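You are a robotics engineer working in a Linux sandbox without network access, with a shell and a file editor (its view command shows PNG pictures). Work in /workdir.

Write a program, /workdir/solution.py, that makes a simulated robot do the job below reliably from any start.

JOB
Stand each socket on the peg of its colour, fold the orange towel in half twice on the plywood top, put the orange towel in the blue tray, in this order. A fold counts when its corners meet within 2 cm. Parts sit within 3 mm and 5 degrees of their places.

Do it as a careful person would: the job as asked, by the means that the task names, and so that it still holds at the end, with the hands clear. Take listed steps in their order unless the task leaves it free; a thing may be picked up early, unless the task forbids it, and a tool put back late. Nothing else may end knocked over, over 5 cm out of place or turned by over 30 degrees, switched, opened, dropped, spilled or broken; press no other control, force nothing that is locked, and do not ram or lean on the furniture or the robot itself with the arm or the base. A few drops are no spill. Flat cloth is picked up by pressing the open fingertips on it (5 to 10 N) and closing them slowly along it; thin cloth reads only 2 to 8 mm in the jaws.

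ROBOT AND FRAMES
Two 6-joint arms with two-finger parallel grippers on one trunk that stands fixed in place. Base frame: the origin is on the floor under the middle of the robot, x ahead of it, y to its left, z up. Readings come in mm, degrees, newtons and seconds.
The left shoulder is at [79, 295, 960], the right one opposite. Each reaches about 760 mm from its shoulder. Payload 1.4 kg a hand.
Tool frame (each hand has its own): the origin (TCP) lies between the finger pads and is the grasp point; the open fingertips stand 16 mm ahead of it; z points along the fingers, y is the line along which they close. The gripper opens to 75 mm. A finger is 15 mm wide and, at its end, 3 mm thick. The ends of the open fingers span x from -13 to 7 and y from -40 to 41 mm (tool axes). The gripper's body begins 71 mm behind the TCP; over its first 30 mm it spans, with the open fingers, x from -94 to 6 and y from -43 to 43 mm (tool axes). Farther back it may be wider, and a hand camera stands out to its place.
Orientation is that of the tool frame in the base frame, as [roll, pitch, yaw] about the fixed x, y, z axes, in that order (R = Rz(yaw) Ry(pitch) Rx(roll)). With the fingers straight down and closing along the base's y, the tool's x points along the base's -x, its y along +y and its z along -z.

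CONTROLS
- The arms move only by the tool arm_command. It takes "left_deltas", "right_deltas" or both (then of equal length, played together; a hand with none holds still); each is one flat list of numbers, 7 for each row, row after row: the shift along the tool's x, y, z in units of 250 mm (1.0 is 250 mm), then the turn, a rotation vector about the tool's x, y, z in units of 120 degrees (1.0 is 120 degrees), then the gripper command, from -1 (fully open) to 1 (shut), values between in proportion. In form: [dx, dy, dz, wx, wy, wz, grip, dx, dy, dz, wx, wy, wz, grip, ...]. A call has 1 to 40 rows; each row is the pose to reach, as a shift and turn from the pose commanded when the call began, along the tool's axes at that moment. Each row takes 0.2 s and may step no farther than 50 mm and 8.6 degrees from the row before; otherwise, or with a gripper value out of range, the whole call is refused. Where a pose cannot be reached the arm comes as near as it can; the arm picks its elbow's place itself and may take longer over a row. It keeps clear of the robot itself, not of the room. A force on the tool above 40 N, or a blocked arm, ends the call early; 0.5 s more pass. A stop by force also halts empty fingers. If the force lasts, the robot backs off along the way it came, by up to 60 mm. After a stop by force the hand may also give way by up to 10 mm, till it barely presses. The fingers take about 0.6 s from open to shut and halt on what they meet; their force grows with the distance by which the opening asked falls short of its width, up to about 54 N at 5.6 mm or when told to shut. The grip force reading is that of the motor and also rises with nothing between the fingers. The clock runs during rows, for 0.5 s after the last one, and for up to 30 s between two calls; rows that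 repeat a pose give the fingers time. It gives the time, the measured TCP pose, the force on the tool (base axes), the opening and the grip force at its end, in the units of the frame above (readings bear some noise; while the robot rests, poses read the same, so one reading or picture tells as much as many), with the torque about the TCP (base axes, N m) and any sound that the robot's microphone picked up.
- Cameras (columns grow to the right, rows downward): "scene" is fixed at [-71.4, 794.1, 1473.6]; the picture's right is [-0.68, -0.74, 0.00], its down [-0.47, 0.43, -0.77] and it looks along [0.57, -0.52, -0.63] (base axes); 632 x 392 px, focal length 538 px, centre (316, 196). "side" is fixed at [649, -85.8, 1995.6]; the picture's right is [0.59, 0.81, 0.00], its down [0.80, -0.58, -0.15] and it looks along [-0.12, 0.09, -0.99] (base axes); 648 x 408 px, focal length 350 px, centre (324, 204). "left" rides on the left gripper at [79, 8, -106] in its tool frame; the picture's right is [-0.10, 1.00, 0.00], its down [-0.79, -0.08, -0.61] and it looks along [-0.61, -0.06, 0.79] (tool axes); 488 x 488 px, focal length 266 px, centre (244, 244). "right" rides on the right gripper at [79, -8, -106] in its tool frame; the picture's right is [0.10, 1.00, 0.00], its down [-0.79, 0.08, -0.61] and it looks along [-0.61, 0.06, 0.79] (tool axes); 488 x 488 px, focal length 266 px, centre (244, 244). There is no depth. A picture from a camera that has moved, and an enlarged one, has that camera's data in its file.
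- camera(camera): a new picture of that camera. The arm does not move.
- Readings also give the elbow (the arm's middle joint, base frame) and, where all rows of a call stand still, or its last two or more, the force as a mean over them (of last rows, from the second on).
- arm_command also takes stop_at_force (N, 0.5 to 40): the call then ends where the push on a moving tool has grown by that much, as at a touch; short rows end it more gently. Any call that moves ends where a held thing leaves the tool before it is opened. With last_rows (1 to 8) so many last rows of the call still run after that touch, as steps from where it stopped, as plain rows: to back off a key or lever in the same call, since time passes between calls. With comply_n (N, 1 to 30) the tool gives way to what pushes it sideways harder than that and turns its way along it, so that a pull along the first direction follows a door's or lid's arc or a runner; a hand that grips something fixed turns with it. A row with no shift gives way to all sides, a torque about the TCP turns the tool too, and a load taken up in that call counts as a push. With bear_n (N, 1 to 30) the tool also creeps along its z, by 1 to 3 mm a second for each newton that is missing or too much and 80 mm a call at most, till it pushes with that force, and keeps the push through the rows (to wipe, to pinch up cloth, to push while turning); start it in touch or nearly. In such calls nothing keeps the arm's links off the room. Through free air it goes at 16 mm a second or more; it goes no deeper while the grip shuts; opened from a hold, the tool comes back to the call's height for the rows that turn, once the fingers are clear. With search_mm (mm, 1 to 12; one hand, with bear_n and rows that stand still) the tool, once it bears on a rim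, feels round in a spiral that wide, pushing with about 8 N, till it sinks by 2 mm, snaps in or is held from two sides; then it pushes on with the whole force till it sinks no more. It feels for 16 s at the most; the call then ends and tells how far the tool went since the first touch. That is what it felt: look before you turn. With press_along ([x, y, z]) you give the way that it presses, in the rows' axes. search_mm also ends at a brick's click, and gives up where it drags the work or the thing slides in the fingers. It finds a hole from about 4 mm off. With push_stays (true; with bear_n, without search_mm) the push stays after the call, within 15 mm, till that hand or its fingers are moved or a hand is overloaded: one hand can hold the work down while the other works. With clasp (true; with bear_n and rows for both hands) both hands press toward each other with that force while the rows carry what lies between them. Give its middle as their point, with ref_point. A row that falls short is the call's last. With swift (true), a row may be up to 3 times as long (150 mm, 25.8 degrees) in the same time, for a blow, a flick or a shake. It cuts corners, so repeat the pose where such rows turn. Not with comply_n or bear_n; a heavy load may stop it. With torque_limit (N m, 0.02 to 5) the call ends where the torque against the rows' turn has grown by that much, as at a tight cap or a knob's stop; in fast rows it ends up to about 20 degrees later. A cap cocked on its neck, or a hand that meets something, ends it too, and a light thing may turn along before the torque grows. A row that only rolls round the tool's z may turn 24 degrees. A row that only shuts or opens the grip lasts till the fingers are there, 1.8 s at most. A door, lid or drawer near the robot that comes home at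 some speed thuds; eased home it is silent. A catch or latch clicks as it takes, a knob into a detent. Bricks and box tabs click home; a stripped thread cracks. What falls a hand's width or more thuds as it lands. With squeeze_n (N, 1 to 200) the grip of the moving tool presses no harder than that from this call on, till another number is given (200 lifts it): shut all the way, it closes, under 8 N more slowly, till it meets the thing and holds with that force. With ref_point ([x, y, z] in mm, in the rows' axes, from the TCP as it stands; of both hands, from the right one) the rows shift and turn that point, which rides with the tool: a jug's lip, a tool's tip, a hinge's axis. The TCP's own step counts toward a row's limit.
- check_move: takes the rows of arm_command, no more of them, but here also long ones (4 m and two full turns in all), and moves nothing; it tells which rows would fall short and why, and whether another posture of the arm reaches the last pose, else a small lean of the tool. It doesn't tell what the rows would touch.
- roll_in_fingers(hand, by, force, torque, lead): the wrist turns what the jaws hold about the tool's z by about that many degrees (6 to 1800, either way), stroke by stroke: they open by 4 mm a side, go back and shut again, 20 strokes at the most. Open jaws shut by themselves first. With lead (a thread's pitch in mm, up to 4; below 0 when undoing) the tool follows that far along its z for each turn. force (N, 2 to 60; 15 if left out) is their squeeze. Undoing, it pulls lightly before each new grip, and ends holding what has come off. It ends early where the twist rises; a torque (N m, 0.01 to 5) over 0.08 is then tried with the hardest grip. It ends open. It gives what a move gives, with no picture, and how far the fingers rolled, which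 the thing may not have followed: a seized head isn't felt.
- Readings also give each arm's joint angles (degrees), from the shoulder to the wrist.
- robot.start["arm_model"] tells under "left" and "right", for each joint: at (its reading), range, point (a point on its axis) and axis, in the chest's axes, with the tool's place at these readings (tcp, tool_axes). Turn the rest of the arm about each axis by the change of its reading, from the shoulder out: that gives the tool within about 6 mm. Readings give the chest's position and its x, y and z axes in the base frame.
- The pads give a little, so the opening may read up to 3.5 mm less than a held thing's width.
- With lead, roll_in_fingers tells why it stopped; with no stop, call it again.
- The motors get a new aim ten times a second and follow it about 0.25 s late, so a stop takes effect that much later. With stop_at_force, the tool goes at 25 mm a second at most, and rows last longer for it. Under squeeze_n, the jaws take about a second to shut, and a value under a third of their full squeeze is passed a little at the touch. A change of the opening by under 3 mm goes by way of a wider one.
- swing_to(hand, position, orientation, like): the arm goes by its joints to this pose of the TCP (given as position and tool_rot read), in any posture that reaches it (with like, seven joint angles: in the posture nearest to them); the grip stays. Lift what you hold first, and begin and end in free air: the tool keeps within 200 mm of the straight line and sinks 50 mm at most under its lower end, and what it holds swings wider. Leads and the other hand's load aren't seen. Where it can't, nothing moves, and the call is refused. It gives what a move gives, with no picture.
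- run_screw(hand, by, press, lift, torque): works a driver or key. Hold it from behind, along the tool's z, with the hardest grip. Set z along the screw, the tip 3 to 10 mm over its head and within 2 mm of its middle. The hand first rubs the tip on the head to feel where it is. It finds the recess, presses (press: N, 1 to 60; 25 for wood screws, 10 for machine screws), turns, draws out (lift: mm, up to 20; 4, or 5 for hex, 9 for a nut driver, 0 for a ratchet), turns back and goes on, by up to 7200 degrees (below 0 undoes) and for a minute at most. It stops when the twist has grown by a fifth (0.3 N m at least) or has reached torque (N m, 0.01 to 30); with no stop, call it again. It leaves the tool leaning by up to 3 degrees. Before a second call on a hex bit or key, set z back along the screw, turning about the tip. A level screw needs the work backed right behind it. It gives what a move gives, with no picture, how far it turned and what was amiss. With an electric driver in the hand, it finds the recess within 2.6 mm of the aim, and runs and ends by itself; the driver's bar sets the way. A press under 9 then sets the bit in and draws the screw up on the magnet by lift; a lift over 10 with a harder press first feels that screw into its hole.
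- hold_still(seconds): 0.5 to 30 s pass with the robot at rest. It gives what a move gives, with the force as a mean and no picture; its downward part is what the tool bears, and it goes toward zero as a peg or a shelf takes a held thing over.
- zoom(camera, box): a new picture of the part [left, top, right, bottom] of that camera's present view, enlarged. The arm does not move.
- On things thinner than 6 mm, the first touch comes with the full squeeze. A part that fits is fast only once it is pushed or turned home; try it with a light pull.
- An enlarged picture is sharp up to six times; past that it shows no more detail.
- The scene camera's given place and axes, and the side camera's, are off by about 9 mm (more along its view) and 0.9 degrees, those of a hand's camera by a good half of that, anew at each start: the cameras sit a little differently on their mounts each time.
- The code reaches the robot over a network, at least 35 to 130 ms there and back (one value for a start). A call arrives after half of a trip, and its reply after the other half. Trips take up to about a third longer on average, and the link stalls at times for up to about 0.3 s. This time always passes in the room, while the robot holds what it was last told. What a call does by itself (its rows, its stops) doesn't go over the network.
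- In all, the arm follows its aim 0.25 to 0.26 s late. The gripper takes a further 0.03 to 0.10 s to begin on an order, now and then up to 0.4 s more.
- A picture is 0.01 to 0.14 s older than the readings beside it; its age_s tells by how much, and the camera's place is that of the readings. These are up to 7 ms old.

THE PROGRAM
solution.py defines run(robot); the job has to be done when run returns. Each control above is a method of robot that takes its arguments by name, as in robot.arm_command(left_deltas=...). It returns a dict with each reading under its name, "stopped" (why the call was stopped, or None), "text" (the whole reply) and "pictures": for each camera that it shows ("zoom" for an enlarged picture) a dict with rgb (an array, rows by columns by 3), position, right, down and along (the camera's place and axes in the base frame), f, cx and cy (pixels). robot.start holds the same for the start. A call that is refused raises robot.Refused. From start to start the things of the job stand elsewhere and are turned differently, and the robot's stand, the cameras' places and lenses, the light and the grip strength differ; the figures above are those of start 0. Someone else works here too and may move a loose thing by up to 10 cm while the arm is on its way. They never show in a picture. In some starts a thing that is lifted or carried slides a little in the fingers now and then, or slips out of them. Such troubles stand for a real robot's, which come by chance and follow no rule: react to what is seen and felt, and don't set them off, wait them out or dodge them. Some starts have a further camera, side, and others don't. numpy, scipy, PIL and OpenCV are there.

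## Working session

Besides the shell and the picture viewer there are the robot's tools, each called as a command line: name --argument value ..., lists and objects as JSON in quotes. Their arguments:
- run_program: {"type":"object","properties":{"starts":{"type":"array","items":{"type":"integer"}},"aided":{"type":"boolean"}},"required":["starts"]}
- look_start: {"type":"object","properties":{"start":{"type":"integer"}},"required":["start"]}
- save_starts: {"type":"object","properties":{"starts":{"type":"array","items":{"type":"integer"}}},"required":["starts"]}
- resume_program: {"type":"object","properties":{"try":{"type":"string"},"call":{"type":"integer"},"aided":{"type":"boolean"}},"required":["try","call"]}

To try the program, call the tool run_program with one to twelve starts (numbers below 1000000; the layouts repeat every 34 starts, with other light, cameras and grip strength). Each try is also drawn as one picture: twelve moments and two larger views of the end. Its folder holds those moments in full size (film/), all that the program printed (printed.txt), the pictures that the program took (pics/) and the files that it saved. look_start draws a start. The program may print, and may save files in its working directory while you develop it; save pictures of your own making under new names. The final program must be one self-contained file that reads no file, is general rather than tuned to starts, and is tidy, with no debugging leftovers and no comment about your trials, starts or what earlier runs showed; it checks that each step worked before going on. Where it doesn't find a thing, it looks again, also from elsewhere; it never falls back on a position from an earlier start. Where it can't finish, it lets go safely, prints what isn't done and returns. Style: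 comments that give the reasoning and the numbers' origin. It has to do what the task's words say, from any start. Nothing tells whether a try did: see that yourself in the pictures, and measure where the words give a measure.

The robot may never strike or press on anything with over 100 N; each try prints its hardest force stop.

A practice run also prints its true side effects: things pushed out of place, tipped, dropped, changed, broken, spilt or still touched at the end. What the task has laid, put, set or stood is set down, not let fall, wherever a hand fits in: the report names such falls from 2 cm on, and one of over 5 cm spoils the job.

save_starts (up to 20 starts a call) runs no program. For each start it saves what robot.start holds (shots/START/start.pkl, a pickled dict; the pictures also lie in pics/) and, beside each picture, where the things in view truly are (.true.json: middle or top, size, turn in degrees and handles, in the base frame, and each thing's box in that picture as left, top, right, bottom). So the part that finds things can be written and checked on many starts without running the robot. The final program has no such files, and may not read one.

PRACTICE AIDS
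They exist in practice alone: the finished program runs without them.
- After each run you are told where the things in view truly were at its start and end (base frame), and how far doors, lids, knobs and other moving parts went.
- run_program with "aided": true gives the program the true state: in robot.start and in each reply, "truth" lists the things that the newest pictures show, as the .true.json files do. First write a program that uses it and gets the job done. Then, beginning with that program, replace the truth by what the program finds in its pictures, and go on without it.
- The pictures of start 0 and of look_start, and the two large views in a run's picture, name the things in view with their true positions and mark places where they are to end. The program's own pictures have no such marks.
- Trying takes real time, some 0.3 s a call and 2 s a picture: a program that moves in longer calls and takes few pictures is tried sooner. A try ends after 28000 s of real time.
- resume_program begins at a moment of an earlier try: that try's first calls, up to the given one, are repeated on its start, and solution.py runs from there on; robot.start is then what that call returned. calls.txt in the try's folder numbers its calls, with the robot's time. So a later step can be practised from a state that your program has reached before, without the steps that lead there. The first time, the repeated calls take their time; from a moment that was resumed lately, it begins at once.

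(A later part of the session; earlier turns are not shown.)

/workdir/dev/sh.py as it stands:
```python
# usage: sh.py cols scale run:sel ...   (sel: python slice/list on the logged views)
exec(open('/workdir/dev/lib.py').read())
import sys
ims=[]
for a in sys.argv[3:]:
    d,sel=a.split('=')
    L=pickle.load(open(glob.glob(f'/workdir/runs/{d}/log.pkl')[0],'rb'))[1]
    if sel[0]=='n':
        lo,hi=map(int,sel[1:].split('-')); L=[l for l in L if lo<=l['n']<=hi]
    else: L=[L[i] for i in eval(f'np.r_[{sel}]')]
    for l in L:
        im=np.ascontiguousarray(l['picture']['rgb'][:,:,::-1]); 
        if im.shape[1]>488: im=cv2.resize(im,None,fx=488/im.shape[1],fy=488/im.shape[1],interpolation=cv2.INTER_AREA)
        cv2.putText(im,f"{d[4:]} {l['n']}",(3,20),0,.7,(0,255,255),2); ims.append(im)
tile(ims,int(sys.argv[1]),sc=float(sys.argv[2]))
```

```bash
cd /workdir && for d in runs/023_start*; do echo $d; grep -E "towel|corner|far |laid|pinch right|left behind| w " $d/out.txt | tail -n +2 | cut -c1-70 | tr '\n' '|' ; echo; done
```

```text
runs/023_start199
203   pinch right 2.2 [1.3 2.2 0.5]|207   far left 2.2 [ 1.4 -1.5  0. ]|208   far right 2.2 [-2.5 -0.3  0. ]|209   laid [ 0.1 -0.   9. ] [-0.7  0.1  8.1]|215 towel [372. 158. 372. 156.]|217   corner [ 1.7 -1.4  0. ]|222   pinch right 5.3 [-4.2  0.5  0.2]|224   w 5.3|225   left behind 0.0|227   far right 5.3 [-4.2 -1.2  0. ]|228   laid [ 2.1 -1.2 12.9]|233 towel [186. 160. 188. 156.]|245 towel [188. 160. 184. 156.]|253   pinch right 4.2 [-1.6 36.8 -1.8]|256   w 3.9|264 towel [190. 163. 188. 157.]|266 towel [190. 164. 187. 155.]|
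runs/023_start200
186   pinch right 2.2 [2.5 3.2 0.6]|190   far left 2.3 [1.5 4.2 0. ]|191   far right 2.2 [0.6 5.8 0. ]|192   laid [0.4 0.2 9.5] [ 0.7 -0.4  9.1]|198 towel [378. 162. 372. 158.]|200   corner [-4.8 -2.4  0. ]|205   pinch right 4.4 [-1.1  2.8  0.8]|207   w 4.2|208   left behind 0.0|210   far right 4.2 [-2.1  8.5  0. ]|211   laid [-1.3 -1.4 16.1]|216 towel [197. 172. 192. 152.]|228 towel [195. 170. 194. 150.]|236   pinch right 3.2 [ 3.6 37.1  0. ]|239   w 3.2|247 towel [192. 166. 188. 150.]|249 towel [192. 168. 188. 150.]|
runs/023_start201
219   pinch right 2.2 [ 1.3  1.9 -0.5]|223   far left 2.2 [-0.3  4.4  0. ]|224   far right 2.2 [-1.5  4.3  0. ]|225   laid [ 2.7 -3.7  7.8] [-0.1 -0.1  8.9]|231 towel [376. 158. 370. 156.]|233   corner [-3.4 -3.2  0. ]|238   pinch right 4.3 [-4.6  2.6  0.2]|240   w 4.3|241   left behind 0.0|243   far right 4.3 [4.  0.6 0. ]|244   laid [ 1.8  1.1 14.1]|249 towel [180. 164. 180. 168.]|261 towel [182. 162. 180. 166.]|269   pinch right 3.1 [-0.3 38.5 -0.3]|272   w 3.1|280 towel [183. 164. 185. 162.]|282 towel [183. 164. 185. 164.]|
runs/023_start202
189   pinch right 2.2 [ 6.6  1.9 -0.7]|193   far left 2.2 [ 0.6 -0.8  0. ]|194   far right 2.2 [-1.6  2.6  0. ]|195   laid [ 0.9 -0.4  8.8] [-0.7 -0.6  8.7]|201 towel [372. 160. 368. 156.]|203   corner [-2.4 -5.2  0. ]|208   pinch right 5.3 [-1.9  0.3 -0.3]|210   w 5.2|211   left behind 0.0|213   far right 5.2 [-2.8  0.9  0. ]|214   laid [-2.7 -1.6 13.9]|219 towel [192. 166. 186. 154.]|231 towel [188. 166. 188. 156.]|239   pinch right 5.9 [-0.3 38.8 -3.7]|242   w 5.5|250 towel [187. 163. 188. 155.]|252 towel [189. 163. 188. 155.]|
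runs/023_start203
227   pinch right 2.4 [2.3 2.1 0.4]|231   far left 2.1 [-1.1  6.   0. ]|232   far right 2.1 [0.9 5.  0. ]|233   laid [-0.5  0.   8.7] [-0.4 -0.7  7.6]|239 towel [374. 158. 372. 156.]|241   corner [-3.3 -3.9  0. ]|246   pinch right 5.7 [-3.2  1.6 -0.5]|248   w 5.7|249   left behind 0.0|251   far right 5.7 [2.3 5.4 0. ]|252   laid [ 2.2 -2.4 14.6]|257 towel [182. 168. 190. 168.]|265 towel [182. 168. 194. 168.]|273   pinch right 4.2 [-1.2 37.9 -3.4]|276   w 3.9|284 towel [182. 164. 186. 162.]|286 towel [192. 166. 186. 154.]|
runs/023_start204
193   pinch right 3.9 [ 2.3  4.8 -0.6]|197   far left 2.2 [-2.2  4.9  0. ]|198   far right 2.2 [-2.1  4.7  0. ]|199   laid [ 1.2 -0.5  8.4] [-1.2  0.4  8.1]|205 towel [374. 158. 368. 156.]|207   corner [-1.3 -2.   0. ]|212   pinch right 5.9 [-1.1 -0.2 -0.2]|214   w 4.5|215   left behind 0.0|217   far right 4.5 [-5.5  2.   0. ]|218   laid [-0.8  1.  11.3]|223 towel [190. 170. 189. 154.]|232 towel [192. 166. 188. 156.]|240   pinch right 3.9 [ 4.5 37.1 -0. ]|243   w 3.6|251 towel [190. 164. 187. 156.]|253 towel [192. 168. 191. 158.]|
runs/023_start205
194   pinch right 2.2 [2.9 1.7 0.4]|198   far left 2.2 [1.  7.9 0. ]|199   far right 2.2 [1.4 7.6 0. ]|200   laid [-0.5 -1.   9.4] [-0.9 -0.7  7.7]|206 towel [374. 162. 370. 158.]|208   corner [-9.4 -5.1  0. ]|213   pinch right 6.0 [-3.8  0.9  0.3]|215   w 5.8|216   left behind 0.0|218   far right 5.6 [1.7 5.2 0. ]|219   laid [ 0.9  1.6 12.8]|224 towel [179. 181. 194. 162.]|236 towel [179. 183. 194. 160.]|244   pinch right 3.4 [ 3.8 38.  -0.2]|247   w 3.4|255 towel [178. 166. 188. 162.]|257 towel [179. 166. 188. 160.]|
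runs/023_start206
183   pinch right 4.8 [ 2.2  0.7 -0.7]|187   far left 2.0 [2.5 4.1 0. ]|188   far right 2.0 [1.8 5.1 0. ]|189   laid [ 1.8 -2.4  8.8] [ 2.2 -0.7  8.5]|195 towel [376. 158. 370. 158.]|197   corner [-0.1 -7.8  0. ]|202   pinch right 4.4 [-2.9  0.8 -1.1]|204   w 4.1|205   left behind 0.0|207   far right 4.1 [0.5 0.5 0. ]|208   laid [ 0.6 -1.4 12.4]|213 towel [172. 184. 190. 172.]|221 towel [172. 182. 186. 172.]|229   pinch right 6.1 [ 3.1 38.6 -0.6]|232   w 3.1|240 towel [178. 162. 182. 166.]|242 towel [178. 164. 182. 166.]|
runs/023_start207
180   pinch right 2.2 [1.1 0.6 0.8]|184   far left 2.2 [0.7 3.2 0. ]|185   far right 2.2 [-0.4  5.5  0. ]|186   laid [0.5 0.1 8. ] [ 0.1 -0.4  8. ]|192 towel [378. 158. 372. 156.]|194   corner [ 0.4 -0.5  0. ]|199   pinch right 4.2 [-2.3  0.3  1.3]|201   w 4.0|202   left behind 0.0|204   far right 4.0 [-6.   1.5  0. ]|205   laid [ 0.3  0.2 13.4]|210 towel [196. 168. 191. 152.]|218 towel [194. 168. 191. 152.]|226   pinch right 3.3 [ 1.1 37.5  1.4]|229   w 3.0|237 towel [190. 163. 187. 153.]|239 towel [192. 163. 189. 153.]|
runs/023_start208
206   pinch right 2.1 [ 2.8  2.9 -0.1]|210   far left 2.1 [1.4 2.3 0. ]|211   far right 2.1 [1.1 6.5 0. ]|212   laid [ 0.6 -0.9  9.4] [ 1.2  1.4 10.2]|218 towel [378. 160. 374. 160.]|220   corner [-4.5 -5.6  0. ]|225   pinch right 6.3 [-3.6  1.8 -0.5]|227   w 6.3|228   left behind 0.0|230   far right 6.1 [1.1 4.3 0. ]|231   laid [ 0.   1.4 13.4]|236 towel [193. 178. 196. 160.]|248 towel [193. 187. 194. 160.]|256   pinch right 3.4 [ 2.6 38.2  1.4]|259   w 3.1|267 towel [191. 164. 186. 151.]|269 towel [191. 166. 185. 151.]|
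runs/023_start209
200   pinch right 2.3 [-0.6  3.8 -1.1]|204   far left 2.3 [1.5 1.9 0. ]|205   far right 2.3 [-6.7  1.6  0. ]|206   laid [-0.3  0.3  8.3] [ 2.   2.5 10.7]|212 towel [374. 160. 366. 156.]|214   corner [-0.4  1.7  0. ]|219   pinch right 5.3 [-4.4 -0.6 -1.6]|221   w 4.2|222   left behind 0.0|224   far right 4.2 [10.1 11.   0. ]|225   laid [-0.6  0.6 16.9]|230 towel [204. 174. 190. 151.]|232 towel [207. 175. 198. 152.]|234 towel [205. 174. 194. 149.]|Stopped: the towel's corners do not meet. Not done: the second fold, t|
runs/023_start226
223   pinch right 2.0 [4.9 1.7 0.2]|227   far left 2.0 [0.8 6.3 0. ]|228   far right 2.0 [-1.   4.6  0. ]|229   laid [ 0.8 -1.1  9. ] [ 1.  -0.8  8.7]|235 towel [376. 158. 370. 156.]|237   corner [-0.4 -2.9  0. ]|242   pinch right 5.5 [-3.5  0.7  0.6]|244   w 5.5|245   left behind 0.0|247   far right 5.5 [-2.6  1.8  0. ]|248   laid [ 0.3  1.3 14.3]|253 towel [190. 164. 190. 156.]|268 towel [190. 164. 188. 156.]|276   pinch right 3.8 [-4.2 37.5 -1.3]|279   w 3.8|287 towel [192. 165. 191. 158.]|289 towel [190. 164. 189. 158.]|
```

```bash
cd /workdir && ls runs/023_start209/pics | tail -n 30; python3 dev/sh.py 4 0.75 023_start209=n204-236
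```

```text
211_right.json
211_right.png
213_right.json
213_right.png
215_right.json
215_right.png
217_right.json
217_right.png
220_left.json
220_left.png
226_right.json
226_right.png
237_left.json
237_left.png
238_right.json
238_right.png
246_right.json
246_right.png
248_right.json
248_right.png
257_right.json
257_right.png
259_right.json
259_right.png
265_right.json
265_right.png
267_right.json
267_right.png
269_right.json
269_right.png
```

View /workdir/view/a.png

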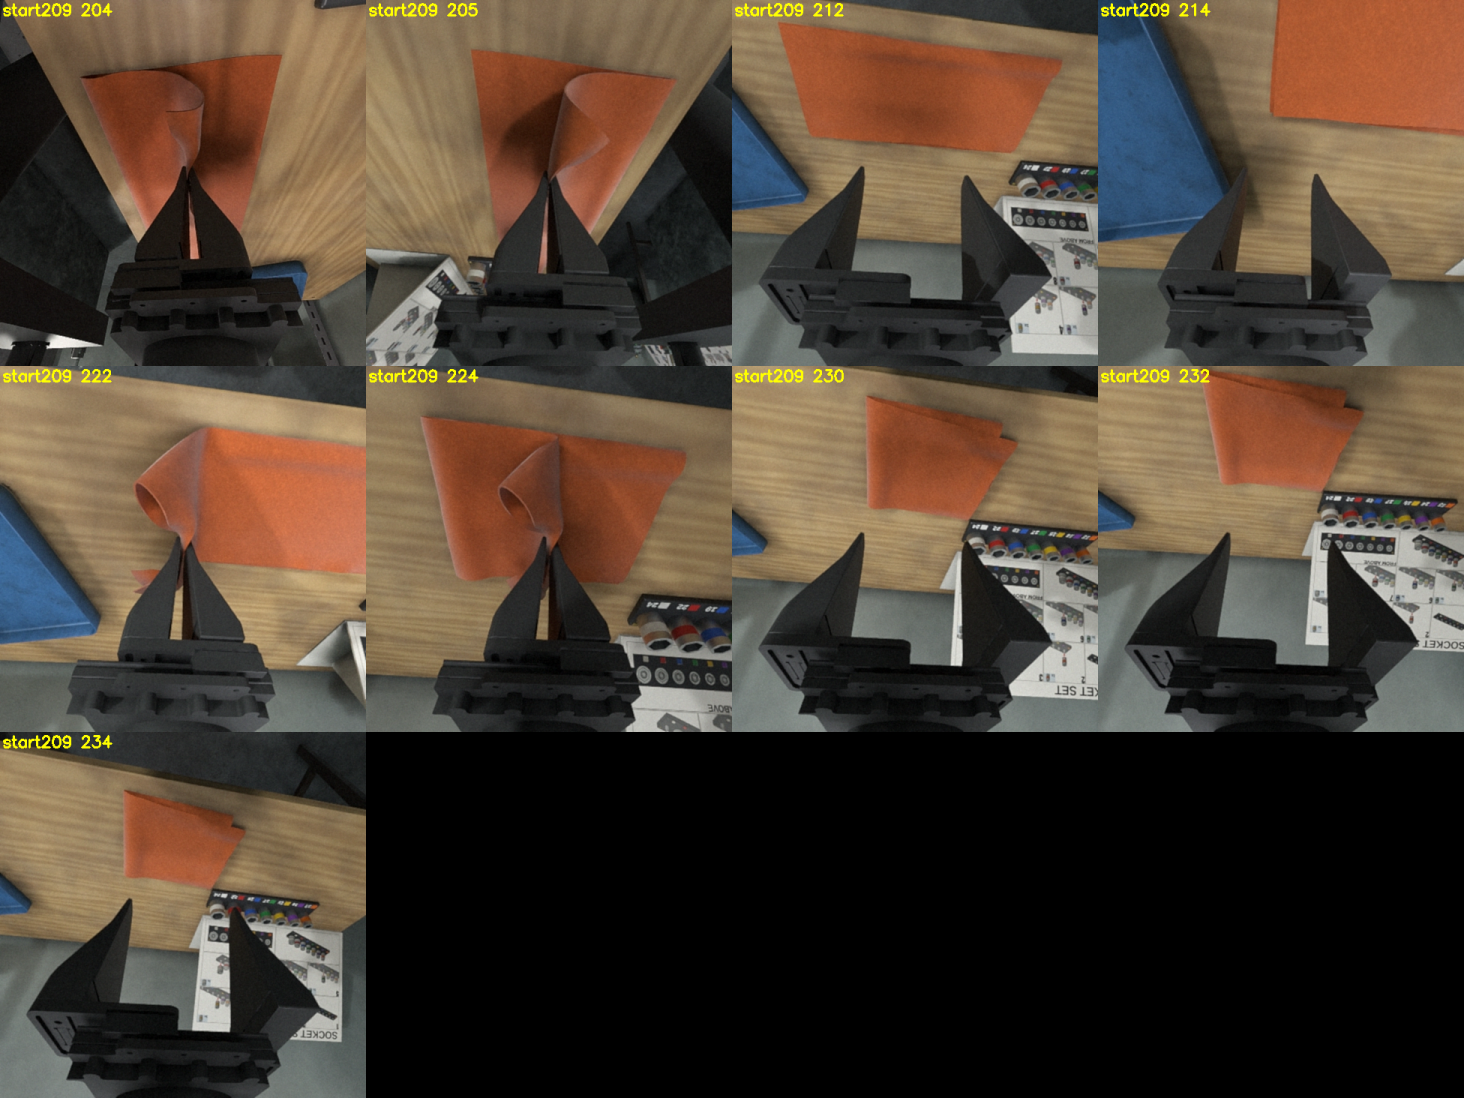

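```bash
cd /workdir && cat src/d_towelview.py src/e_rig.py src/f_survey.py
```

```text
# ---------------------------------------------------------------- towel, tray and fingers in pictures

def cloth_mask(view):
    """Under every light the towel's hue stays below 22 degrees and the wood's above 28."""
    hue, saturation, value = cv2.split(view.hsv)
    return (abs(hue - 15) < 10) & (saturation > .25) & (saturation * value > .13)


def wood_mask(view):
    hue, saturation, value = cv2.split(view.hsv)
    return (abs(hue - 40) < 15) & (saturation > .15) & (saturation * value > .04)


def tray_mask(view):
    hue, saturation, value = cv2.split(view.hsv)
    return (abs(hue - 211) < 13) & (saturation > .38) & (saturation * value > .08)


def largest_patch(mask):
    mask = cv2.morphologyEx(mask.astype(np.uint8), cv2.MORPH_OPEN, np.ones((3, 3)))
    outlines = cv2.findContours(mask, cv2.RETR_EXTERNAL, cv2.CHAIN_APPROX_NONE)[0]
    return max(outlines, key=cv2.contourArea)[:, 0].astype(float) if outlines else None


def footprint(views, mask_of, z):
    """The outline of the largest patch that the views show on the level z, and its area.

    The views are laid out on a 2 mm grid that covers what the arms can reach.
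    """
    cells = np.stack(np.meshgrid(np.arange(150., 900, 2), np.arange(-850., 850, 2), [z]), -1)[:, :, 0]
    covered = False
    for view in views:
        pixels = view.project(cells)
        covered = covered | view.shows(pixels) & (view.sample(mask_of(view).astype(np.float32), pixels) > .5)
    outline = largest_patch(covered)
    if outline is None:
        return None, 0
    return cells[tuple(outline.astype(int).T[::-1])], 4 * cv2.contourArea(outline.astype(np.float32))


def middle_of(points):
    return at_height(cv2.minAreaRect(points[:, :2].astype(np.float32))[0], TABLE)


def quadrangle(points):
    """The four points that span the largest area, counter-clockwise."""
    hull = cv2.convexHull(points[:, :2].astype(np.float32))[:, 0].astype(float)
    box = cv2.boxPoints(cv2.minAreaRect(hull.astype(np.float32))).astype(float)
    corners = sorted(box, key=lambda p: bearing(p - box.mean(0)))
    for k in list(range(4)) * 3:
        chord = corners[(k + 1) % 4] - corners[k - 1]
        corners[k] = hull[np.argmax(hull @ [chord[1], -chord[0]])]
    return np.array([at_height(corner, points[0, 2]) for corner in corners])


CLOTH = np.array([.45, -.8, .35], np.float32)           # high on the towel, near zero on wood


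def corner_pixels(view):
    """Corners of the flat towel: where two straight edges with wood outside meet squarely."""
    outline = largest_patch(cloth_mask(view))
    if outline is None:
        return []
    polygon = cv2.approxPolyDP(outline.astype(np.float32), 3, True)[:, 0]
    corners, wood, found = view.cast(polygon, TABLE + 1), wood_mask(view).astype(np.float32), []
    for k, corner in enumerate(corners):
        sides = corners[[(k + 1) % len(corners), k - 1]] - corner
        ways = unit(sides)
        if abs(ways[0] @ ways[1]) > .35 or length(sides).min() < 25:
            continue
        lines = []
        for side, way, inward in zip(sides, ways, ways[::-1]):
            points = corner + np.outer(np.linspace(5, min(70, length(side) - 3), 24), way)
            pixels, normals, good = view.edges(points, way, -inward, CLOTH, 5)
            good &= view.sample(wood, pixels + 3.5 * normals) > .5
            if good.sum() >= 14:
                dx, dy, x, y = cv2.fitLine(pixels[good].astype(np.float32), cv2.DIST_L1, 0, .01, .01).ravel()
                line = np.array([dy, -dx, dx * y - dy * x])
                if (abs(pixels[good] @ line[:2] + line[2]) < .8).sum() >= 13:
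                    lines.append(line)
        if len(lines) == 2:
            crossing = np.cross(*lines)
            found.append(crossing[:2] / crossing[2])
    return found


def corner_near(view, guess, outward, reach=50):
    """The towel's farthest point along `outward` within `reach` of `guess`, or None if
    neither wood nor the tray lies beyond that point, so that a finger may hide the rest."""
    outline = largest_patch(cloth_mask(view))
    if outline is None:
        return None
    places = view.cast(outline, guess[2])
    places = places[length(places - guess) < reach]
    if len(places) < 30:
        return None
    corner = places[np.argmax(places @ outward)]
    around = view.project([corner + 7 * turn(angle * Z) @ outward for angle in range(-90, 91, 20)])
    bare = cv2.morphologyEx((wood_mask(view) | tray_mask(view)).astype(np.float32), cv2.MORPH_CLOSE, np.ones((7, 7)))
    return corner if view.sample(bare, around).mean() > .75 and view.shows(view.project(corner)) else None


FINGERTIPS = np.array([[5.5, -39.3, 15.5], [5.5, 39.3, 15.5]])


def fingertip_pixels(view):
    """The two open fingertips as seen against the towel, or None."""
    place, axes = view.arm.true_pose(view.joints, view.way)
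    warmth, per_mm, found = view.rgb[..., 0] - view.rgb[..., 2], view.f / 145, []
    grid = np.stack(np.meshgrid(np.arange(-13, 13, .15), np.arange(-13, 16, .15)), -1)
    for guess in view.project(place + FINGERTIPS @ axes.T):
        pixels = guess + grid * per_mm
        patch = view.sample(warmth, pixels, cv2.INTER_CUBIC)
        behind = np.percentile(patch, 70)
        outline = largest_patch(patch < behind / 2)
        if behind < 35 or outline is None:
            return None
        top = outline[:, 1].min()
        tip = outline[outline[:, 1] < top + 8, 0]
        if top < 3 or outline[:, 1].max() < len(grid) - 2 or np.ptp(tip) > 45:
            return None
        found.append(pixels[int(top), int(round(tip.mean()))])
    return np.array(found)


# ---------------------------------------------------------------- moving and looking

def between(first, second, share):
    """The pose this share of the way from one pose to another."""
    return (first[0] + share * (second[0] - first[0]),
            turn(share * turn_vector(second[1] @ first[1].T)) @ first[1])


def steps_between(first, second, mm, degrees):
    return int(max(length(second[0] - first[0]) / mm,
                   length(turn_vector(second[1] @ first[1].T)) / degrees)) + 1


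def gentle(tracks):
    """The same joint tracks, {arm: rows}, slowed so that the soft arm is not left swinging:
    no more than 4.5 degrees a row in shoulder and elbow, and eased in and out."""
    strides = np.max([abs(np.diff(track, axis=0))[:, :3].max(1) for track in tracks.values()], 0)
    clock = np.r_[0, np.cumsum(np.maximum(strides / 4.5, 1))]
    times = np.linspace(0, clock[-1], int(clock[-1] + 1.9))
    times = np.sort(np.r_[times, np.array([1 / 3, clock[-1] - 1 / 3])[strides[[0, -1]] > 1.5]])
    return {arm: np.transpose([np.interp(times, clock, angles) for angles in np.transpose(track)])
            for arm, track in tracks.items()}


def as_deltas(origin, rows):
    """Rows of (place, axes, grip) in arm_command's form, from the commanded pose `origin`."""
    start, frame = origin[:2]
    return [float(value) for place, axes, grip in rows for value in
            (*frame.T @ (place - start) / 250, *turn_vector(frame.T @ axes) / 120, grip)]


def grip_for(opening):
    return float(np.clip(1 - 2 * opening / 75, -1, 1))


class Rig:
    """The robot, commanded in true poses."""

    def __init__(self, robot):
        self.robot = robot
        self.left, self.right = self.arms = [Arm(robot.start, name) for name in ("left", "right")]
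        self.fixed = [name for name in ("scene", "side") if name in robot.start["pictures"]]

    def send(self, aims, grips=None, **options):
        """Play lists of joint aims, {arm: aims}, of equal length. Gives why it stopped, or None."""
        poses = {arm: [arm.forward(arm.aim)] for arm in aims}
        for number, row in enumerate(zip(*aims.values())):
            ends = {arm: (poses[arm][-1], arm.forward(aim)[:2]) for arm, aim in zip(aims, row)}
            count = max(steps_between(*pair, 48, 8.2) for pair in ends.values())    # a row's limits
            for arm, pair in ends.items():
                arm.grip = grips[number] if grips else arm.grip
                poses[arm] += [(*between(*pair, (k + 1) / count), arm.grip) for k in range(count)]
        for first in range(0, len(poses[arm]) - 1, 40):
            deltas = {}
            for arm, chain in poses.items():
                origin, *rows = chain[first:first + 41]
                deltas[arm.name + "_deltas"] = as_deltas(origin, rows)
            reply = self.robot.arm_command(**deltas, **options)
            for arm in self.arms:
                arm.read(reply)
            if reply["stopped"]:
                break
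        for arm in self.arms:           # a stop resets the command of both arms
            arm.aim = arm.joints if reply["stopped"] else aims.get(arm, [arm.aim])[-1]
        return reply["stopped"]

    def follow(self, paths, step=35, free=True):
        """Move through lists of true poses, {arm: poses}, at `step` mm a row.

        Each joint's aim leads by its friction. After a move through `free` air, what is
        left over corrects that figure, and the next move starts from where the arm is.
        """
        tracks = {arm: [arm.joints - PLAY * arm.way] for arm in paths}
        last = {arm: arm.pose() for arm in paths}
        for row in zip(*paths.values()):
            count = max(steps_between(last[arm], pose, step, min(6.5, step / 2.5))
                        for arm, pose in zip(paths, row))
            for arm, pose in zip(paths, row):
                for k in range(count):          # the joints bridge what is out of reach on the way
                    place, axes = between(last[arm], pose, (k + 1) / count)
                    joints = arm.joints_for(place, axes, tracks[arm][-1])[0]
                    near = length(arm.true_pose(joints, 0)[0] - place) < 20
                    tracks[arm].append(joints if near else tracks[arm][-1])
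                if not near:
                    raise Trouble(f"the {arm.name} arm does not reach far enough")
                last[arm] = pose
        return self.play(gentle(tracks), free)

    def play(self, tracks, free):
        aims, before = {arm: [] for arm in tracks}, {arm: arm.way for arm in tracks}
        for arm, track in tracks.items():
            for earlier, joints in zip(track, track[1:]):
                arm.way = np.clip(arm.way + (joints - earlier) / .05, -1, 1)
                aims[arm].append(joints + (arm.friction + PLAY) * arm.way)
        stopped = self.send(aims)
        if free and not stopped:
            for arm, track in tracks.items():
                short = np.clip(track[-1] + PLAY * arm.way - arm.joints, -.6, .6)
                arm.friction = np.clip(arm.friction + .08 * short * (arm.way - before[arm]),
                                       .4 * FRICTION, 1.7 * FRICTION)
                off = arm.joints + arm.friction * arm.way - arm.aim
                arm.aim = arm.aim + off - np.clip(.35 * off, -.2, .2)   # that part is chance
        return stopped

    def move(self, arm, place, axes, step=35, free=True):
        return self.follow({arm: [(place, axes)]}, step, free)

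    def settle(self, arm, place, axes, within):
        """Bring the tool to `within` mm of a pose, ready to go straight down from it.

        Friction is only predictable in a joint that has just moved. So every joint steps
        back a little and runs up to its angle from the side that it will go on from.
        """
        goal = arm.joints_for(place, axes, arm.joints)[0]
        onward = arm.joints_for(place - 10 * Z, axes, goal)[0] - goal
        back = goal - np.where(onward < -.02, -1, 1) * [.3, .5, .5, .6, .5, .5]
        for _ in range(3):
            track = [arm.joints - PLAY * arm.way, back, back, (back + goal) / 2, goal]
            if self.play({arm: track}, True) or length((arm.pose()[0] - place) * [1, 1, .5]) < within:
                return

    def can_reach(self, arm, place, axes):
        """Whether the joints reach this pose and the robot's own body leaves room for it."""
        joints, reached = arm.joints_for(place, axes, margin=5)
        deltas = as_deltas(arm.forward(arm.aim), [(*arm.forward(joints)[:2], arm.grip)])
        return reached and "fall short" not in self.robot.check_move(**{arm.name + "_deltas": deltas})["text"]

    def press(self, arm, newtons):
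        """Bear down where the tool stands.

        A deeper aim would make the soft wrist skid. Instead each joint is aimed off by
        just the angle at which its spring gives its share of the force.
        """
        torque = -newtons * np.degrees(arm.forward(arm.joints)[2][2]) / 1000
        arm.way = np.clip(torque / STIFFNESS / arm.friction, -1, 1)
        aim = arm.joints + torque / STIFFNESS + arm.friction * arm.way
        self.send({arm: [(arm.aim + aim) / 2, aim, aim]})

    def open_to(self, openings, rows=3, **options):
        """Set the fingers, {arm: mm}, and leave the arms' aims as they are."""
        for arm, opening in openings.items():
            arm.grip = grip_for(opening)
        return self.send({arm: [arm.aim] * rows for arm in openings}, **options)

    def picture(self, arm, at, zoom):
        if at is None:
            return self.robot.camera(camera=arm.name)["pictures"][arm.name]
        whole = View(self.robot.start["pictures"][arm.name], arm)
        half = whole.size / 2 / zoom
        middle = np.clip(whole.project(at), half, whole.size - half)
        box = [int(round(edge)) for edge in (*middle - half, *middle + half)]
        return self.robot.zoom(camera=arm.name, box=box)["pictures"]["zoom"]

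    def look(self, arm, at=None, zoom=1):
        """A hand camera's view, enlarged round the point `at` if one is given. A camera
        that is not where the last reading put it is still swinging, so it looks again."""
        for _ in range(3):
            picture, (place, axes, _) = self.picture(arm, at, zoom), arm.forward(arm.joints)
            if length(place + axes @ arm.lens - picture["position"]) < 1.2:
                break
            note('swinging', length(place + axes @ arm.lens - picture["position"]))  #D
            arm.read(self.robot.hold_still(seconds=.7))
        return View(picture, arm)

    def rest_pose(self, arm):
        """High over the table's front, on the arm's own side, clear of everything."""
        return at_height(arm.base + 220 * X + 30 * arm.side * Y, TABLE + 235), hand_axes(0, 15)

    def rest(self, *arms):
        self.follow({arm: [self.rest_pose(arm)] for arm in arms})

    def view_pose(self, arm, target, distance, lean, swing=0, roll=0, above=24):
        """A pose that shows `target` so many degrees above the picture's middle, clear of
        the fingers. A hand that leans more reaches farther, so it leans as it must."""
        lens, lens_axes = arm.mount()
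        sight = lens_axes @ turn(above * X) @ Z
        for nearer in (1, .85, .7):
            for more in (0, 5, 10, -5, 15, -10, 20, 25, 30, 40):
                axes = hand_axes(bearing(target - arm.base) + swing, lean + more, roll)
                place = target - axes @ (lens + nearer * distance * sight)
                if place[0] > 200 and place[2] > TABLE + 85 and arm.reaches(place, axes):
                    return place, axes
        return self.rest_pose(arm)

    def look_at(self, arm, target, distance, lean, swing=0, roll=0, above=24, zoom=1):
        self.move(arm, *self.view_pose(arm, target, distance, lean, swing, roll, above))
        return self.look(arm, target if zoom > 1 else None, zoom)


# ---------------------------------------------------------------- calibration

# How large Arm.errors tend to be. The hand's 2 to 6 degrees arise in the wrist.
ERROR_SPREAD = np.array([.3, .3, .3, 2.5, 1.5, 3.5, 7, 4, 7, .35, .35, .35, 3])


def calibrate(arm, tips, sightings, rail=None):
    """Fit the arm's errors so that all its views agree on what lies on the table.

    `tips` is a view with its fingertip pixels, which tie the camera to the fingers.
    `sightings` are (view, {name: pixel}); a name is ("label", k) on the rail, or
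    (kind, k, z) for a point of unknown place at the height z. Gives the rail and the
    typical misfit in standard deviations.
    """
    casts = {}
    for view, seen in sightings:
        for name in seen:
            if name[0] != "label":
                casts.setdefault(name, []).append(view.cast(seen[name], name[2])[:2])
    x = np.r_[arm.errors, rail.pose if rail else np.zeros(3),
              np.ravel([np.median(points, 0) for points in casts.values()])]

    def unpack(v):
        arm.set_errors(v[:13])
        places = {name: at_height(xy, name[2]) for name, xy in zip(casts, v[16:].reshape(-1, 2))}
        return {**places, **{("label", k): p for k, p in enumerate(Rail(v[13:16]).labels)}}

    def misfit(view, seen, places, nudge=0):
        pose = arm.camera(view.joints + nudge, view.way)
        return (view.project([places[name] for name in seen], pose) - list(seen.values())).ravel()

    # Besides 0.5 px on each point, each view has about 0.12 degrees of chance in each joint.
    weights, places = [], unpack(x)
    for view, seen in sightings:
        chance = np.array([misfit(view, seen, places, .12 * e) - misfit(view, seen, places) for e in np.eye(6)])
        values, vectors = np.linalg.eigh(chance.T @ chance + .25 * np.eye(2 * len(seen)))
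        weights.append(vectors / np.sqrt(values) @ vectors.T)

    def residuals(v):
        places = unpack(v)
        return np.concatenate([w @ misfit(*s, places) for w, s in zip(weights, sightings)] + [
            (tips[0].project(FINGERTIPS, arm.mount()) - tips[1]).ravel() * 400 / tips[0].f])
    for scale in (100, 8, 4):           # ever less say for outliers, such as a point that was moved
        x = robust_fit(residuals, x, lambda v: v[:13] / ERROR_SPREAD / scale, scale, 3)
    return Rail(x[13:16]), np.percentile(abs(residuals(x)), 85)


# ---------------------------------------------------------------- first look round

def look_round(rig, arm):
    """Views of the table: first the fixed cameras', then this hand's as it sweeps it."""
    for name in rig.fixed:
        yield View(rig.robot.camera(camera=name)["pictures"][name])
    for reach in (480, 560, 380):
        for heading in (0, 35, -30):
            target = at_height(arm.base + reach * turn(-arm.side * heading * Z) @ X, TABLE)
            yield rig.look_at(arm, target, 400, 20)


def find_roughly(rig, arm, mask_of, area, name):
    """The middle of the patch that has about this area, to a few cm."""
    best = None, 0
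    for view in look_round(rig, arm):
        best = max(best, footprint([view], mask_of, TABLE), key=lambda patch: patch[1])
        if best[1] > .7 * area:
            break
    if best[1] < .2 * area:
        raise Trouble(f"the {name} is nowhere to be seen")
    return middle_of(best[0])


def see_fingertips(rig, arm, towel):
    """The fingertips against the towel. Two views must agree, as a sheen can look like one."""
    rig.open_to({arm: 75})
    seen = []
    for distance, swing in ((340, 0), (310, 15), (310, -15), (280, 30), (280, -30), (260, 0)):
        rig.move(arm, *rig.view_pose(arm, towel, distance, 10, swing, above=7))
        place, axes = arm.pose()
        view = rig.look(arm, place + axes @ FINGERTIPS.mean(0), 2)
        pixels = fingertip_pixels(view)
        if pixels is not None:
            if any(abs(pixels - view.centre - earlier).max() < 2.5 for earlier in seen):
                return view, pixels
            seen.append(pixels - view.centre)
    raise Trouble(f"the {arm.name} fingertips cannot be made out")


def name_corners(view, known):
    """The towel's corners in a view, named after the nearest of those seen so far."""
    seen = {}
    for pixel in corner_pixels(view):
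        place = view.cast(pixel, TABLE + 1.5)
        if not known or length(np.array(known) - place).min() > 120:
            known.append(place)
        seen["corner", int(length(np.array(known) - place).argmin()), TABLE + 1.5] = pixel
    return seen


def sight_towel(rig, arm, towel):
    """The towel's corners from many sides: sightings for `calibrate`, and no rail."""
    views = [rig.look_at(arm, towel, distance, lean, swing * arm.side, 0, 20)
             for distance, lean, swing in ((400, 20, -25), (420, 25, 30), (440, 0, 0))]
    near, known = towel + [-150, 170 * arm.side, 0], []         # about the nearest corner
    for distance, lean, roll in ((330, 0, 0), (220, 25, 0), (220, 0, -50), (210, 0, 70)):
        views.append(rig.look_at(arm, near, distance, lean, 0, roll * arm.side))
    return [(view, name_corners(view, known)) for view in views], None


def find_rail(rig, arm):
    for view in look_round(rig, arm):
        labels = find_labels(view)
        if labels:
            view = rig.look_at(arm, rail_from(view, labels).labels[3], 340, 15)
            labels = find_labels(view)
        if len(labels) >= 5:
            return rail_from(view, labels)
    raise Trouble("the peg rail is nowhere to be seen")


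def sight_rail(rig, arm):
    """The rail's labels from many sides: sightings for `calibrate`, and the rail roughly."""
    rail, sightings = find_rail(rig, arm), []
    # The two rolled views are kept apart: rolling from one to the other would stretch the arm.
    for label, distance, lean, swing, roll, above in (
            (3, 340, 15, 0, 0, 24), (3, 270, 10, 0, 45, 24), (1, 210, 25, -25, 0, 24),
            (5, 210, 25, 25, 0, 24), (3, 270, 10, 0, -45, 24), (5, 330, 25, 25, 0, 12),
            (1, 330, 25, -25, 0, 12)):
        view = rig.look_at(arm, rail.labels[label], distance, lean, swing, roll, above)
        sightings.append((view, {("label", k): pixel for k, pixel in find_labels(view).items()}))
    return sightings, rail


def get_ready(rig, arm):
    """Calibrate an arm where it needs to be most exact: the left one on the rail, the right
    one on the towel. Gives the rail and the towel's middle."""
    for limit in 1.2, 2, 4:             # a sound fit is off by under one standard deviation
        arm.set_errors(np.zeros(13))
        towel = find_roughly(rig, arm, cloth_mask, TOWEL_AREA, "towel")
        tips = see_fingertips(rig, arm, towel)
        sightings, rail = sight_rail(rig, arm) if arm is rig.left else sight_towel(rig, arm, towel)
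        sightings = [(view, seen) for view, seen in sightings if seen]
        rail, misfit = calibrate(arm, tips, sightings, rail)
        note('rail' if arm is rig.left else 'cal', [len(s[1]) for s in sightings], arm.errors, misfit)  #D
        if len(sightings) >= 4 and misfit < limit:
            return rail, towel
    raise Trouble(f"the {arm.name} hand's pictures do not agree with each other")
```

```bash
cd /workdir && cat dev/lib.py | head -80; cat dev/e17.py; cat src/b_arm.py src/c_view.py | head -260
```

```text
import glob,pickle,json,os
exec(''.join(open(f).read() for f in sorted(glob.glob('/workdir/src/[a-y]_*.py'))))
np.set_printoptions(precision=2,suppress=True,linewidth=200)
def truth(n):
    th={}
    for f in glob.glob(f'/workdir/shots/{n%34}/pics/*.true.json'):
        for t in json.load(open(f))['things']: th[t['name']]=t
    return th
def tile(ims,cols,fn='/workdir/view/a.png',sc=1):
    ims=[cv2.resize(i,None,fx=sc,fy=sc,interpolation=cv2.INTER_AREA if sc<1 else cv2.INTER_CUBIC) for i in ims]
    H=max(i.shape[0] for i in ims); W=max(i.shape[1] for i in ims)
    ims=[np.pad(i,((0,H-i.shape[0]),(0,W-i.shape[1]),(0,0))) for i in ims]
    while len(ims)%cols: ims.append(ims[0]*0)
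    cv2.imwrite(fn,np.vstack([np.hstack(ims[i:i+cols]) for i in range(0,len(ims),cols)]))
def bgr(v): return np.ascontiguousarray(v.rgb[:,:,::-1].astype(np.uint8))
def dot(im,u,c=(0,255,0),r=1):
    for p in np.reshape(u,(-1,2)):
        if np.abs(p).max()<5000: cv2.circle(im,(int(round(p[0])),int(round(p[1]))),r,c,-1)
def oldviews(d):
    out=[]
    for t,r,c in pickle.load(open(d+'/log.pkl','rb')):
        if t.startswith('move'): last=r; cmd=c
        elif t in('cam','zoom'):
            for k,p in r['pictures'].items():
                if k!='zoom': h=k
                v=View(p); v.reading=last; v.cmd=cmd; v.hand=h; v.zoom=k=='zoom'; out.append(v)
    return out
def load(d,keep=lambda n:True):
    start,L=pickle.load(open(glob.glob(f'/workdir/runs/{d}/log.pkl')[0],'rb'))
    arms={n:Arm(start,n) for n in('left','right')}; out=[]
    for l in L:
        if not keep(l['n']): continue
        a=arms.get(l['arm'])
        if a: a.joints,a.way=l['joints'],l['way']; a.set_errors(np.r_[l['errors'],0][:13])
        v=View(l['picture'],a); v.l=l; v.n=l['n']; out.append(v)
    return start,arms,out
_run=run
def run(robot):
    s=spy(robot); quiet(); print(0,{})
    try: _run(s)
    finally: dump()
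# ---------------------------------------------------------------- one arm

JOINTS = [0, 1, 3, 4, 5, 6]             # the third of the seven readings is a dummy
# Degrees per joint. FRICTION is how far a moving joint trails its command (a first guess,
# learnt on the way); PLAY is how far the link then trails the motor's reading.
FRICTION = np.array([.2, .85, .65, .7, .52, .45])
PLAY = np.array([.14, 0, 0, 0, .06, .06])
SAG = np.array([0, .0014, 0, 0, 0, 0])  # degrees per mm of reach: the shoulder bends unread
STIFFNESS = np.array([1.4, 1.4, 1.4, .6, .18, .18])     # N m per degree off the aim
TIP = np.array([4, 0, 16.])             # between the fingers' ends, in the tool's frame


class Arm:
    """Kinematics of one arm, with what is known of its errors and its friction."""

    def __init__(self, start, name):
        self.name, self.side = name, 1 if name == "left" else -1
        model, chest = start["arm_model"][name], np.array(start["chest position"])
        self.zero, self.limits, points, axes = (
            np.array(model[key])[JOINTS] for key in ("at", "range", "point", "axis"))
        self.points, self.axes = points + chest, unit(axes)
        self.base = self.points[0]
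        self.tcp = np.array(model["tcp"]) + chest
        self.tool = Rotation.from_matrix(np.array(model["tool_axes"]).T).as_matrix()
        picture = start["pictures"][name]
        self.lens = self.tool.T @ (picture["position"] - self.tcp)
        self.lens_axes = self.tool.T @ np.array([picture[k] for k in ("right", "down", "along")]).T
        self.set_errors(np.zeros(13))
        self.friction = FRICTION.copy()
        self.way = np.zeros(6)          # from -1 to 1: against which side friction holds
        self.grip = -1.0
        self.read(start)
        self.aim = self.joints.copy()

    def read(self, reply):
        """Take in a reply. The joints come from the tool's pose, which has more digits."""
        axes = Rotation.from_euler("xyz", reply[self.name + "_tool_rot"], degrees=True).as_matrix()
        rough = np.array(reply[self.name + "_joint angles"])[JOINTS]
        self.joints = self.solve(np.array(reply[self.name + "_position"]), axes, rough, -3)[0]
        self.width = reply[self.name + "_gripper_width"]
        self.force = np.array(reply[self.name + "_ft_force"])

    def forward(self, joints):
        """Tool place, tool axes and Jacobian (mm and degrees per degree) of an ideal arm."""
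        rotation, shift, points, axes = np.eye(3), np.zeros(3), [], []
        for point, axis, angle in zip(self.points, self.axes, joints - self.zero):
            points.append(rotation @ point + shift)
            axes.append(rotation @ axis)
            rotation = rotation @ turn(axis * angle)
            shift = points[-1] - rotation @ point
        place, axes = rotation @ self.tcp + shift, np.array(axes)
        return place, rotation @ self.tool, np.vstack([np.radians(np.cross(axes, place - points)).T, axes.T])

    def solve(self, place, axes, joints, margin=0):
        """Joints of an ideal arm for this pose, and whether they reach it."""
        weight = np.array([1, 1, 1, 4, 4, 4])           # a degree counts like 4 mm
        for _ in range(25):
            here, frame, jacobian = self.forward(joints)
            error = np.r_[place - here, turn_vector(axes @ frame.T)] * weight
            if abs(error).max() < .02:
                return joints, True
            jacobian *= weight[:, None]
            step = np.linalg.solve(jacobian.T @ jacobian + .01 * np.eye(6), jacobian.T @ error)
            joints = np.clip(joints + step * min(1, 25 / abs(step).max()),
                             self.limits[:, 0] + margin, self.limits[:, 1] - margin)
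        return joints, False

    def set_errors(self, errors):
        """Six joint offsets, the camera's shift and turn on its mount, and a height offset.

        The readings are right about the tool's place in the start posture, however askew
        the wrist is, so what the offsets would add there is taken off everywhere.
        """
        self.errors = errors
        self.shift = self.tcp - self.forward(self.zero + errors[:6])[0] + errors[12] * Z
        # A wrist that is bent farther than it reads, or may be, has that much less way to go.
        self.top = self.limits[:, 1] - np.eye(6)[3] * (max(errors[3] - 3, 0) if errors.any() else 6)

    def true_pose(self, joints, way):
        place, axes, _ = self.forward(joints + self.bend(self.forward(joints)[0]) - PLAY * way)
        return place + self.shift, axes

    def bend(self, place):
        """True joint angles less their readings."""
        return self.errors[:6] + SAG * (length((place - self.base)[:2]) - 400)

    def joints_for(self, place, axes, near=None, margin=1):
        """The readings at which the tool truly has this pose, and whether it can."""
        bend = self.bend(place)
        if near is None:
            near = np.array([-self.side * bearing(place - self.base), 35, 85, 40, 90, 0])
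        joints, reached = self.solve(place - self.shift, axes, near + bend, -8)
        within = np.clip(joints - bend, self.limits[:, 0] + margin, self.top - margin)
        return within, reached and np.allclose(within, joints - bend) and within[2] > 7 * margin

    def reaches(self, place, axes, margin=5):
        return self.joints_for(place, axes, margin=margin)[1]

    def pose(self):
        """Where the tool truly is."""
        return self.true_pose(self.joints, self.way)

    def mount(self):
        return self.lens + self.errors[6:9], turn(self.errors[9:12]) @ self.lens_axes

    def camera(self, joints, way):
        (place, axes), (lens, lens_axes) = self.true_pose(joints, way), self.mount()
        return place + axes @ lens, axes @ lens_axes


def tip_pose(arm, tip, axes):
    """The pose with the fingertips at `tip`, leaning outward as far as the reach demands."""
    hinge = np.cross(unit(at_height(tip - arm.base, 0)), Z)
    for margin in 5, 3:
        for lean in range(0, 41, 3):    # any more would bring the camera down to the tray's rim
            leaning = turn(lean * hinge) @ axes
            if arm.reaches(tip - leaning @ TIP, leaning, margin):
                return tip - leaning @ TIP, leaning
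    raise Trouble(f"the {arm.name} arm does not reach far enough")


def tip_of(arm):
    place, axes = arm.pose()
    return place + axes @ TIP


# ---------------------------------------------------------------- pictures

class View:
    """A picture together with the place and axes of its camera."""

    def __init__(self, picture, arm=None):
        self.rgb = cv2.GaussianBlur(picture["rgb"].astype(np.float32), (0, 0), 0.7)
        self.hsv = cv2.cvtColor(self.rgb / 255, cv2.COLOR_RGB2HSV)
        self.f = picture["f"]
        self.centre = np.array([picture["cx"], picture["cy"]]) - 0.5   # of pixel middles
        self.size = np.array(self.rgb.shape[1::-1])
        self.place = np.array(picture["position"], float)
        self.axes = np.array([picture[k] for k in ("right", "down", "along")], float).T
        self.arm = arm
        if arm:
            self.joints, self.way = arm.joints.copy(), arm.way.copy()
            self.update()

    def update(self):
        """Place a hand camera by the arm's present calibration."""
        self.place, self.axes = self.arm.camera(self.joints, self.way)

    def project(self, points, pose=None):
        place, axes = pose or (self.place, self.axes)
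        local = (np.asarray(points) - place) @ axes
        return local[..., :2] / np.maximum(local[..., 2:], 1) * self.f + self.centre

    def ray(self, pixels):
        flat = (np.asarray(pixels, float) - self.centre) / self.f
        return np.concatenate([flat, np.ones(flat.shape[:-1] + (1,))], -1) @ self.axes.T

    def cast(self, pixels, z):
        """Where the pixels' rays meet the level z."""
        ray = self.ray(pixels)
        return self.place + ray * (z - self.place[2]) / np.minimum(ray[..., 2:], -1e-3)

    def shows(self, pixels, margin=2):
        return ((pixels > margin) & (pixels < self.size - 1 - margin)).all(-1)

    def sample(self, image, pixels, how=cv2.INTER_LINEAR):
        grid = pixels.reshape(len(pixels), -1, 2).astype(np.float32)
        found = cv2.remap(image, grid, None, how, borderMode=cv2.BORDER_REPLICATE)
        return found.reshape(pixels.shape[:-1] + image.shape[2:])

    def likeness(self, colour):
        """From 0 to 1 for each pixel: how well it matches a band's or label's colour."""
        hue, saturation, value = cv2.split(self.hsv)
        if colour == "white":
            return np.clip((.3 - saturation) / .08, 0, 1) * np.clip((value - .3) / .1, 0, 1)
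        middle, spread, least = HUE[colour]
        return (np.clip(2.5 - 2 * np.abs(wrap(hue - middle)) / spread, 0, 1)
                * np.clip(.5 + (saturation - least) / .12, 0, 1) * np.clip((value - .1) / .06, 0, 1))

    def edges(self, points, along, outward, tint, reach):
        """Find a model's edges to a fraction of a pixel.

        Across each projected edge point, look within `reach` pixels for the steepest
        outward fall of the colour `tint`. Gives pixels, their normals, and which count.
        """
        pixels = self.project(points)
        tangent = unit(self.project(points + .05 * along) - pixels)
        normal = tangent[:, ::-1] * [1, -1]
        normal *= np.sign(((self.project(points + .05 * outward) - pixels) * normal).sum(1))[:, None]
        steps = np.arange(-reach - .5, reach + .51, .25)
        line = pixels[:, None] + steps[:, None] * normal[:, None]
        profile = sum(self.sample(self.rgb, line + side * tangent[:, None], cv2.INTER_CUBIC)
                      for side in (-1, 0, 1)) / 3
        profile = (profile * np.broadcast_to(tint, points.shape)[:, None]).sum(2)
        fall, steps = profile[:, :-4] - profile[:, 4:], steps[2:-2]
        peak = np.argmax(fall * np.exp(-.3 * (steps / reach) ** 2), 1)
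        height = fall[np.arange(len(peak)), peak]
        weight = np.clip(fall - .6 * height[:, None], 0, None) * (abs(steps - steps[peak, None]) < 2) + 1e-9
        offset = (weight * steps).sum(1) / weight.sum(1)
        good = (height > 4) & (peak > 0) & (peak < len(steps) - 1) & self.shows(pixels, reach)
        return pixels + offset[:, None] * normal, normal, good


def robust_fit(residuals, start, prior, scale, rounds=4):
    """Gauss-Newton that gives outliers little say; `prior(x)` is in standard deviations."""
    x = np.array(start, float)
    for _ in range(rounds):
        weight = 1 / (1 + (residuals(x) / scale) ** 2) / scale

        def weighted(v):
            return np.r_[residuals(v) * weight, prior(v)]
        now = weighted(x)
        slope = np.array([(weighted(x + 1e-3 * e) - now) / 1e-3 for e in np.eye(len(x))]).T
        x -= np.linalg.lstsq(slope, now, rcond=None)[0]
    return x


# ---------------------------------------------------------------- the rail

class Rail:
    """The peg rail, given by its middle peg's x and y and its turn."""

    def __init__(self, pose):
        self.pose = np.array(pose, float)
        self.axes = turn(pose[2] * Z)
        self.pegs = at_height(pose, RAIL_TOP) + np.outer(PEG_Y, self.axes[:, 1])
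        self.labels = self.pegs + self.axes[:, :2] @ LABEL_FROM_PEG

    def spot(self, x, y):
        """The point of the table so far behind and left of the middle peg."""
        return at_height(self.pose, TABLE) + self.axes @ [x, y, 0]

    def covers(self, points, margin=0):
        local = ((points - self.pegs[3]) @ self.axes)[..., :2]
        return (abs(local - RAIL_MIDDLE) < RAIL_HALF + margin).all(-1)


def label_spots(view):
    """Patches of a label's colour and about its size, with black around them."""
    spots = []
    value = view.hsv[..., 2]
    for index, colour in enumerate(COLOURS[:-1]):       # white is too like the numerals
        count, patches, stats, middles = cv2.connectedComponentsWithStats(
            (view.likeness(colour) > .5).astype(np.uint8))
        for k in np.flatnonzero(stats[1:count, 4] >= 6) + 1:
            here, right, down = view.cast(middles[k] + [[0, 0], [1, 0], [0, 1]], RAIL_TOP)
            area = stats[k, 4] * length(np.cross(right - here, down - here))
            if 50 < area < 400:
                patch = (patches == k).astype(np.uint8)
                around = cv2.dilate(patch, np.ones((7, 7))) > cv2.dilate(patch, np.ones((3, 3)))
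                if np.median(value[around]) < .85 * np.median(value[patch > 0]):
                    spots.append((index, here))
    return spots


def label_middle(view, guess, axes):
    """The pixel at the middle of the square label near `guess`, or None if it is hidden."""
    sides = [(sign * axes[:, k], axes[:, 1 - k]) for k in (0, 1) for sign in (1, -1)]
    outward, along = (np.repeat([side[k] for side in sides], 5, 0) for k in (0, 1))
    outline = LABEL_HALF * (outward + along * np.tile(np.linspace(-.6, .6, 5), 4)[:, None])
```

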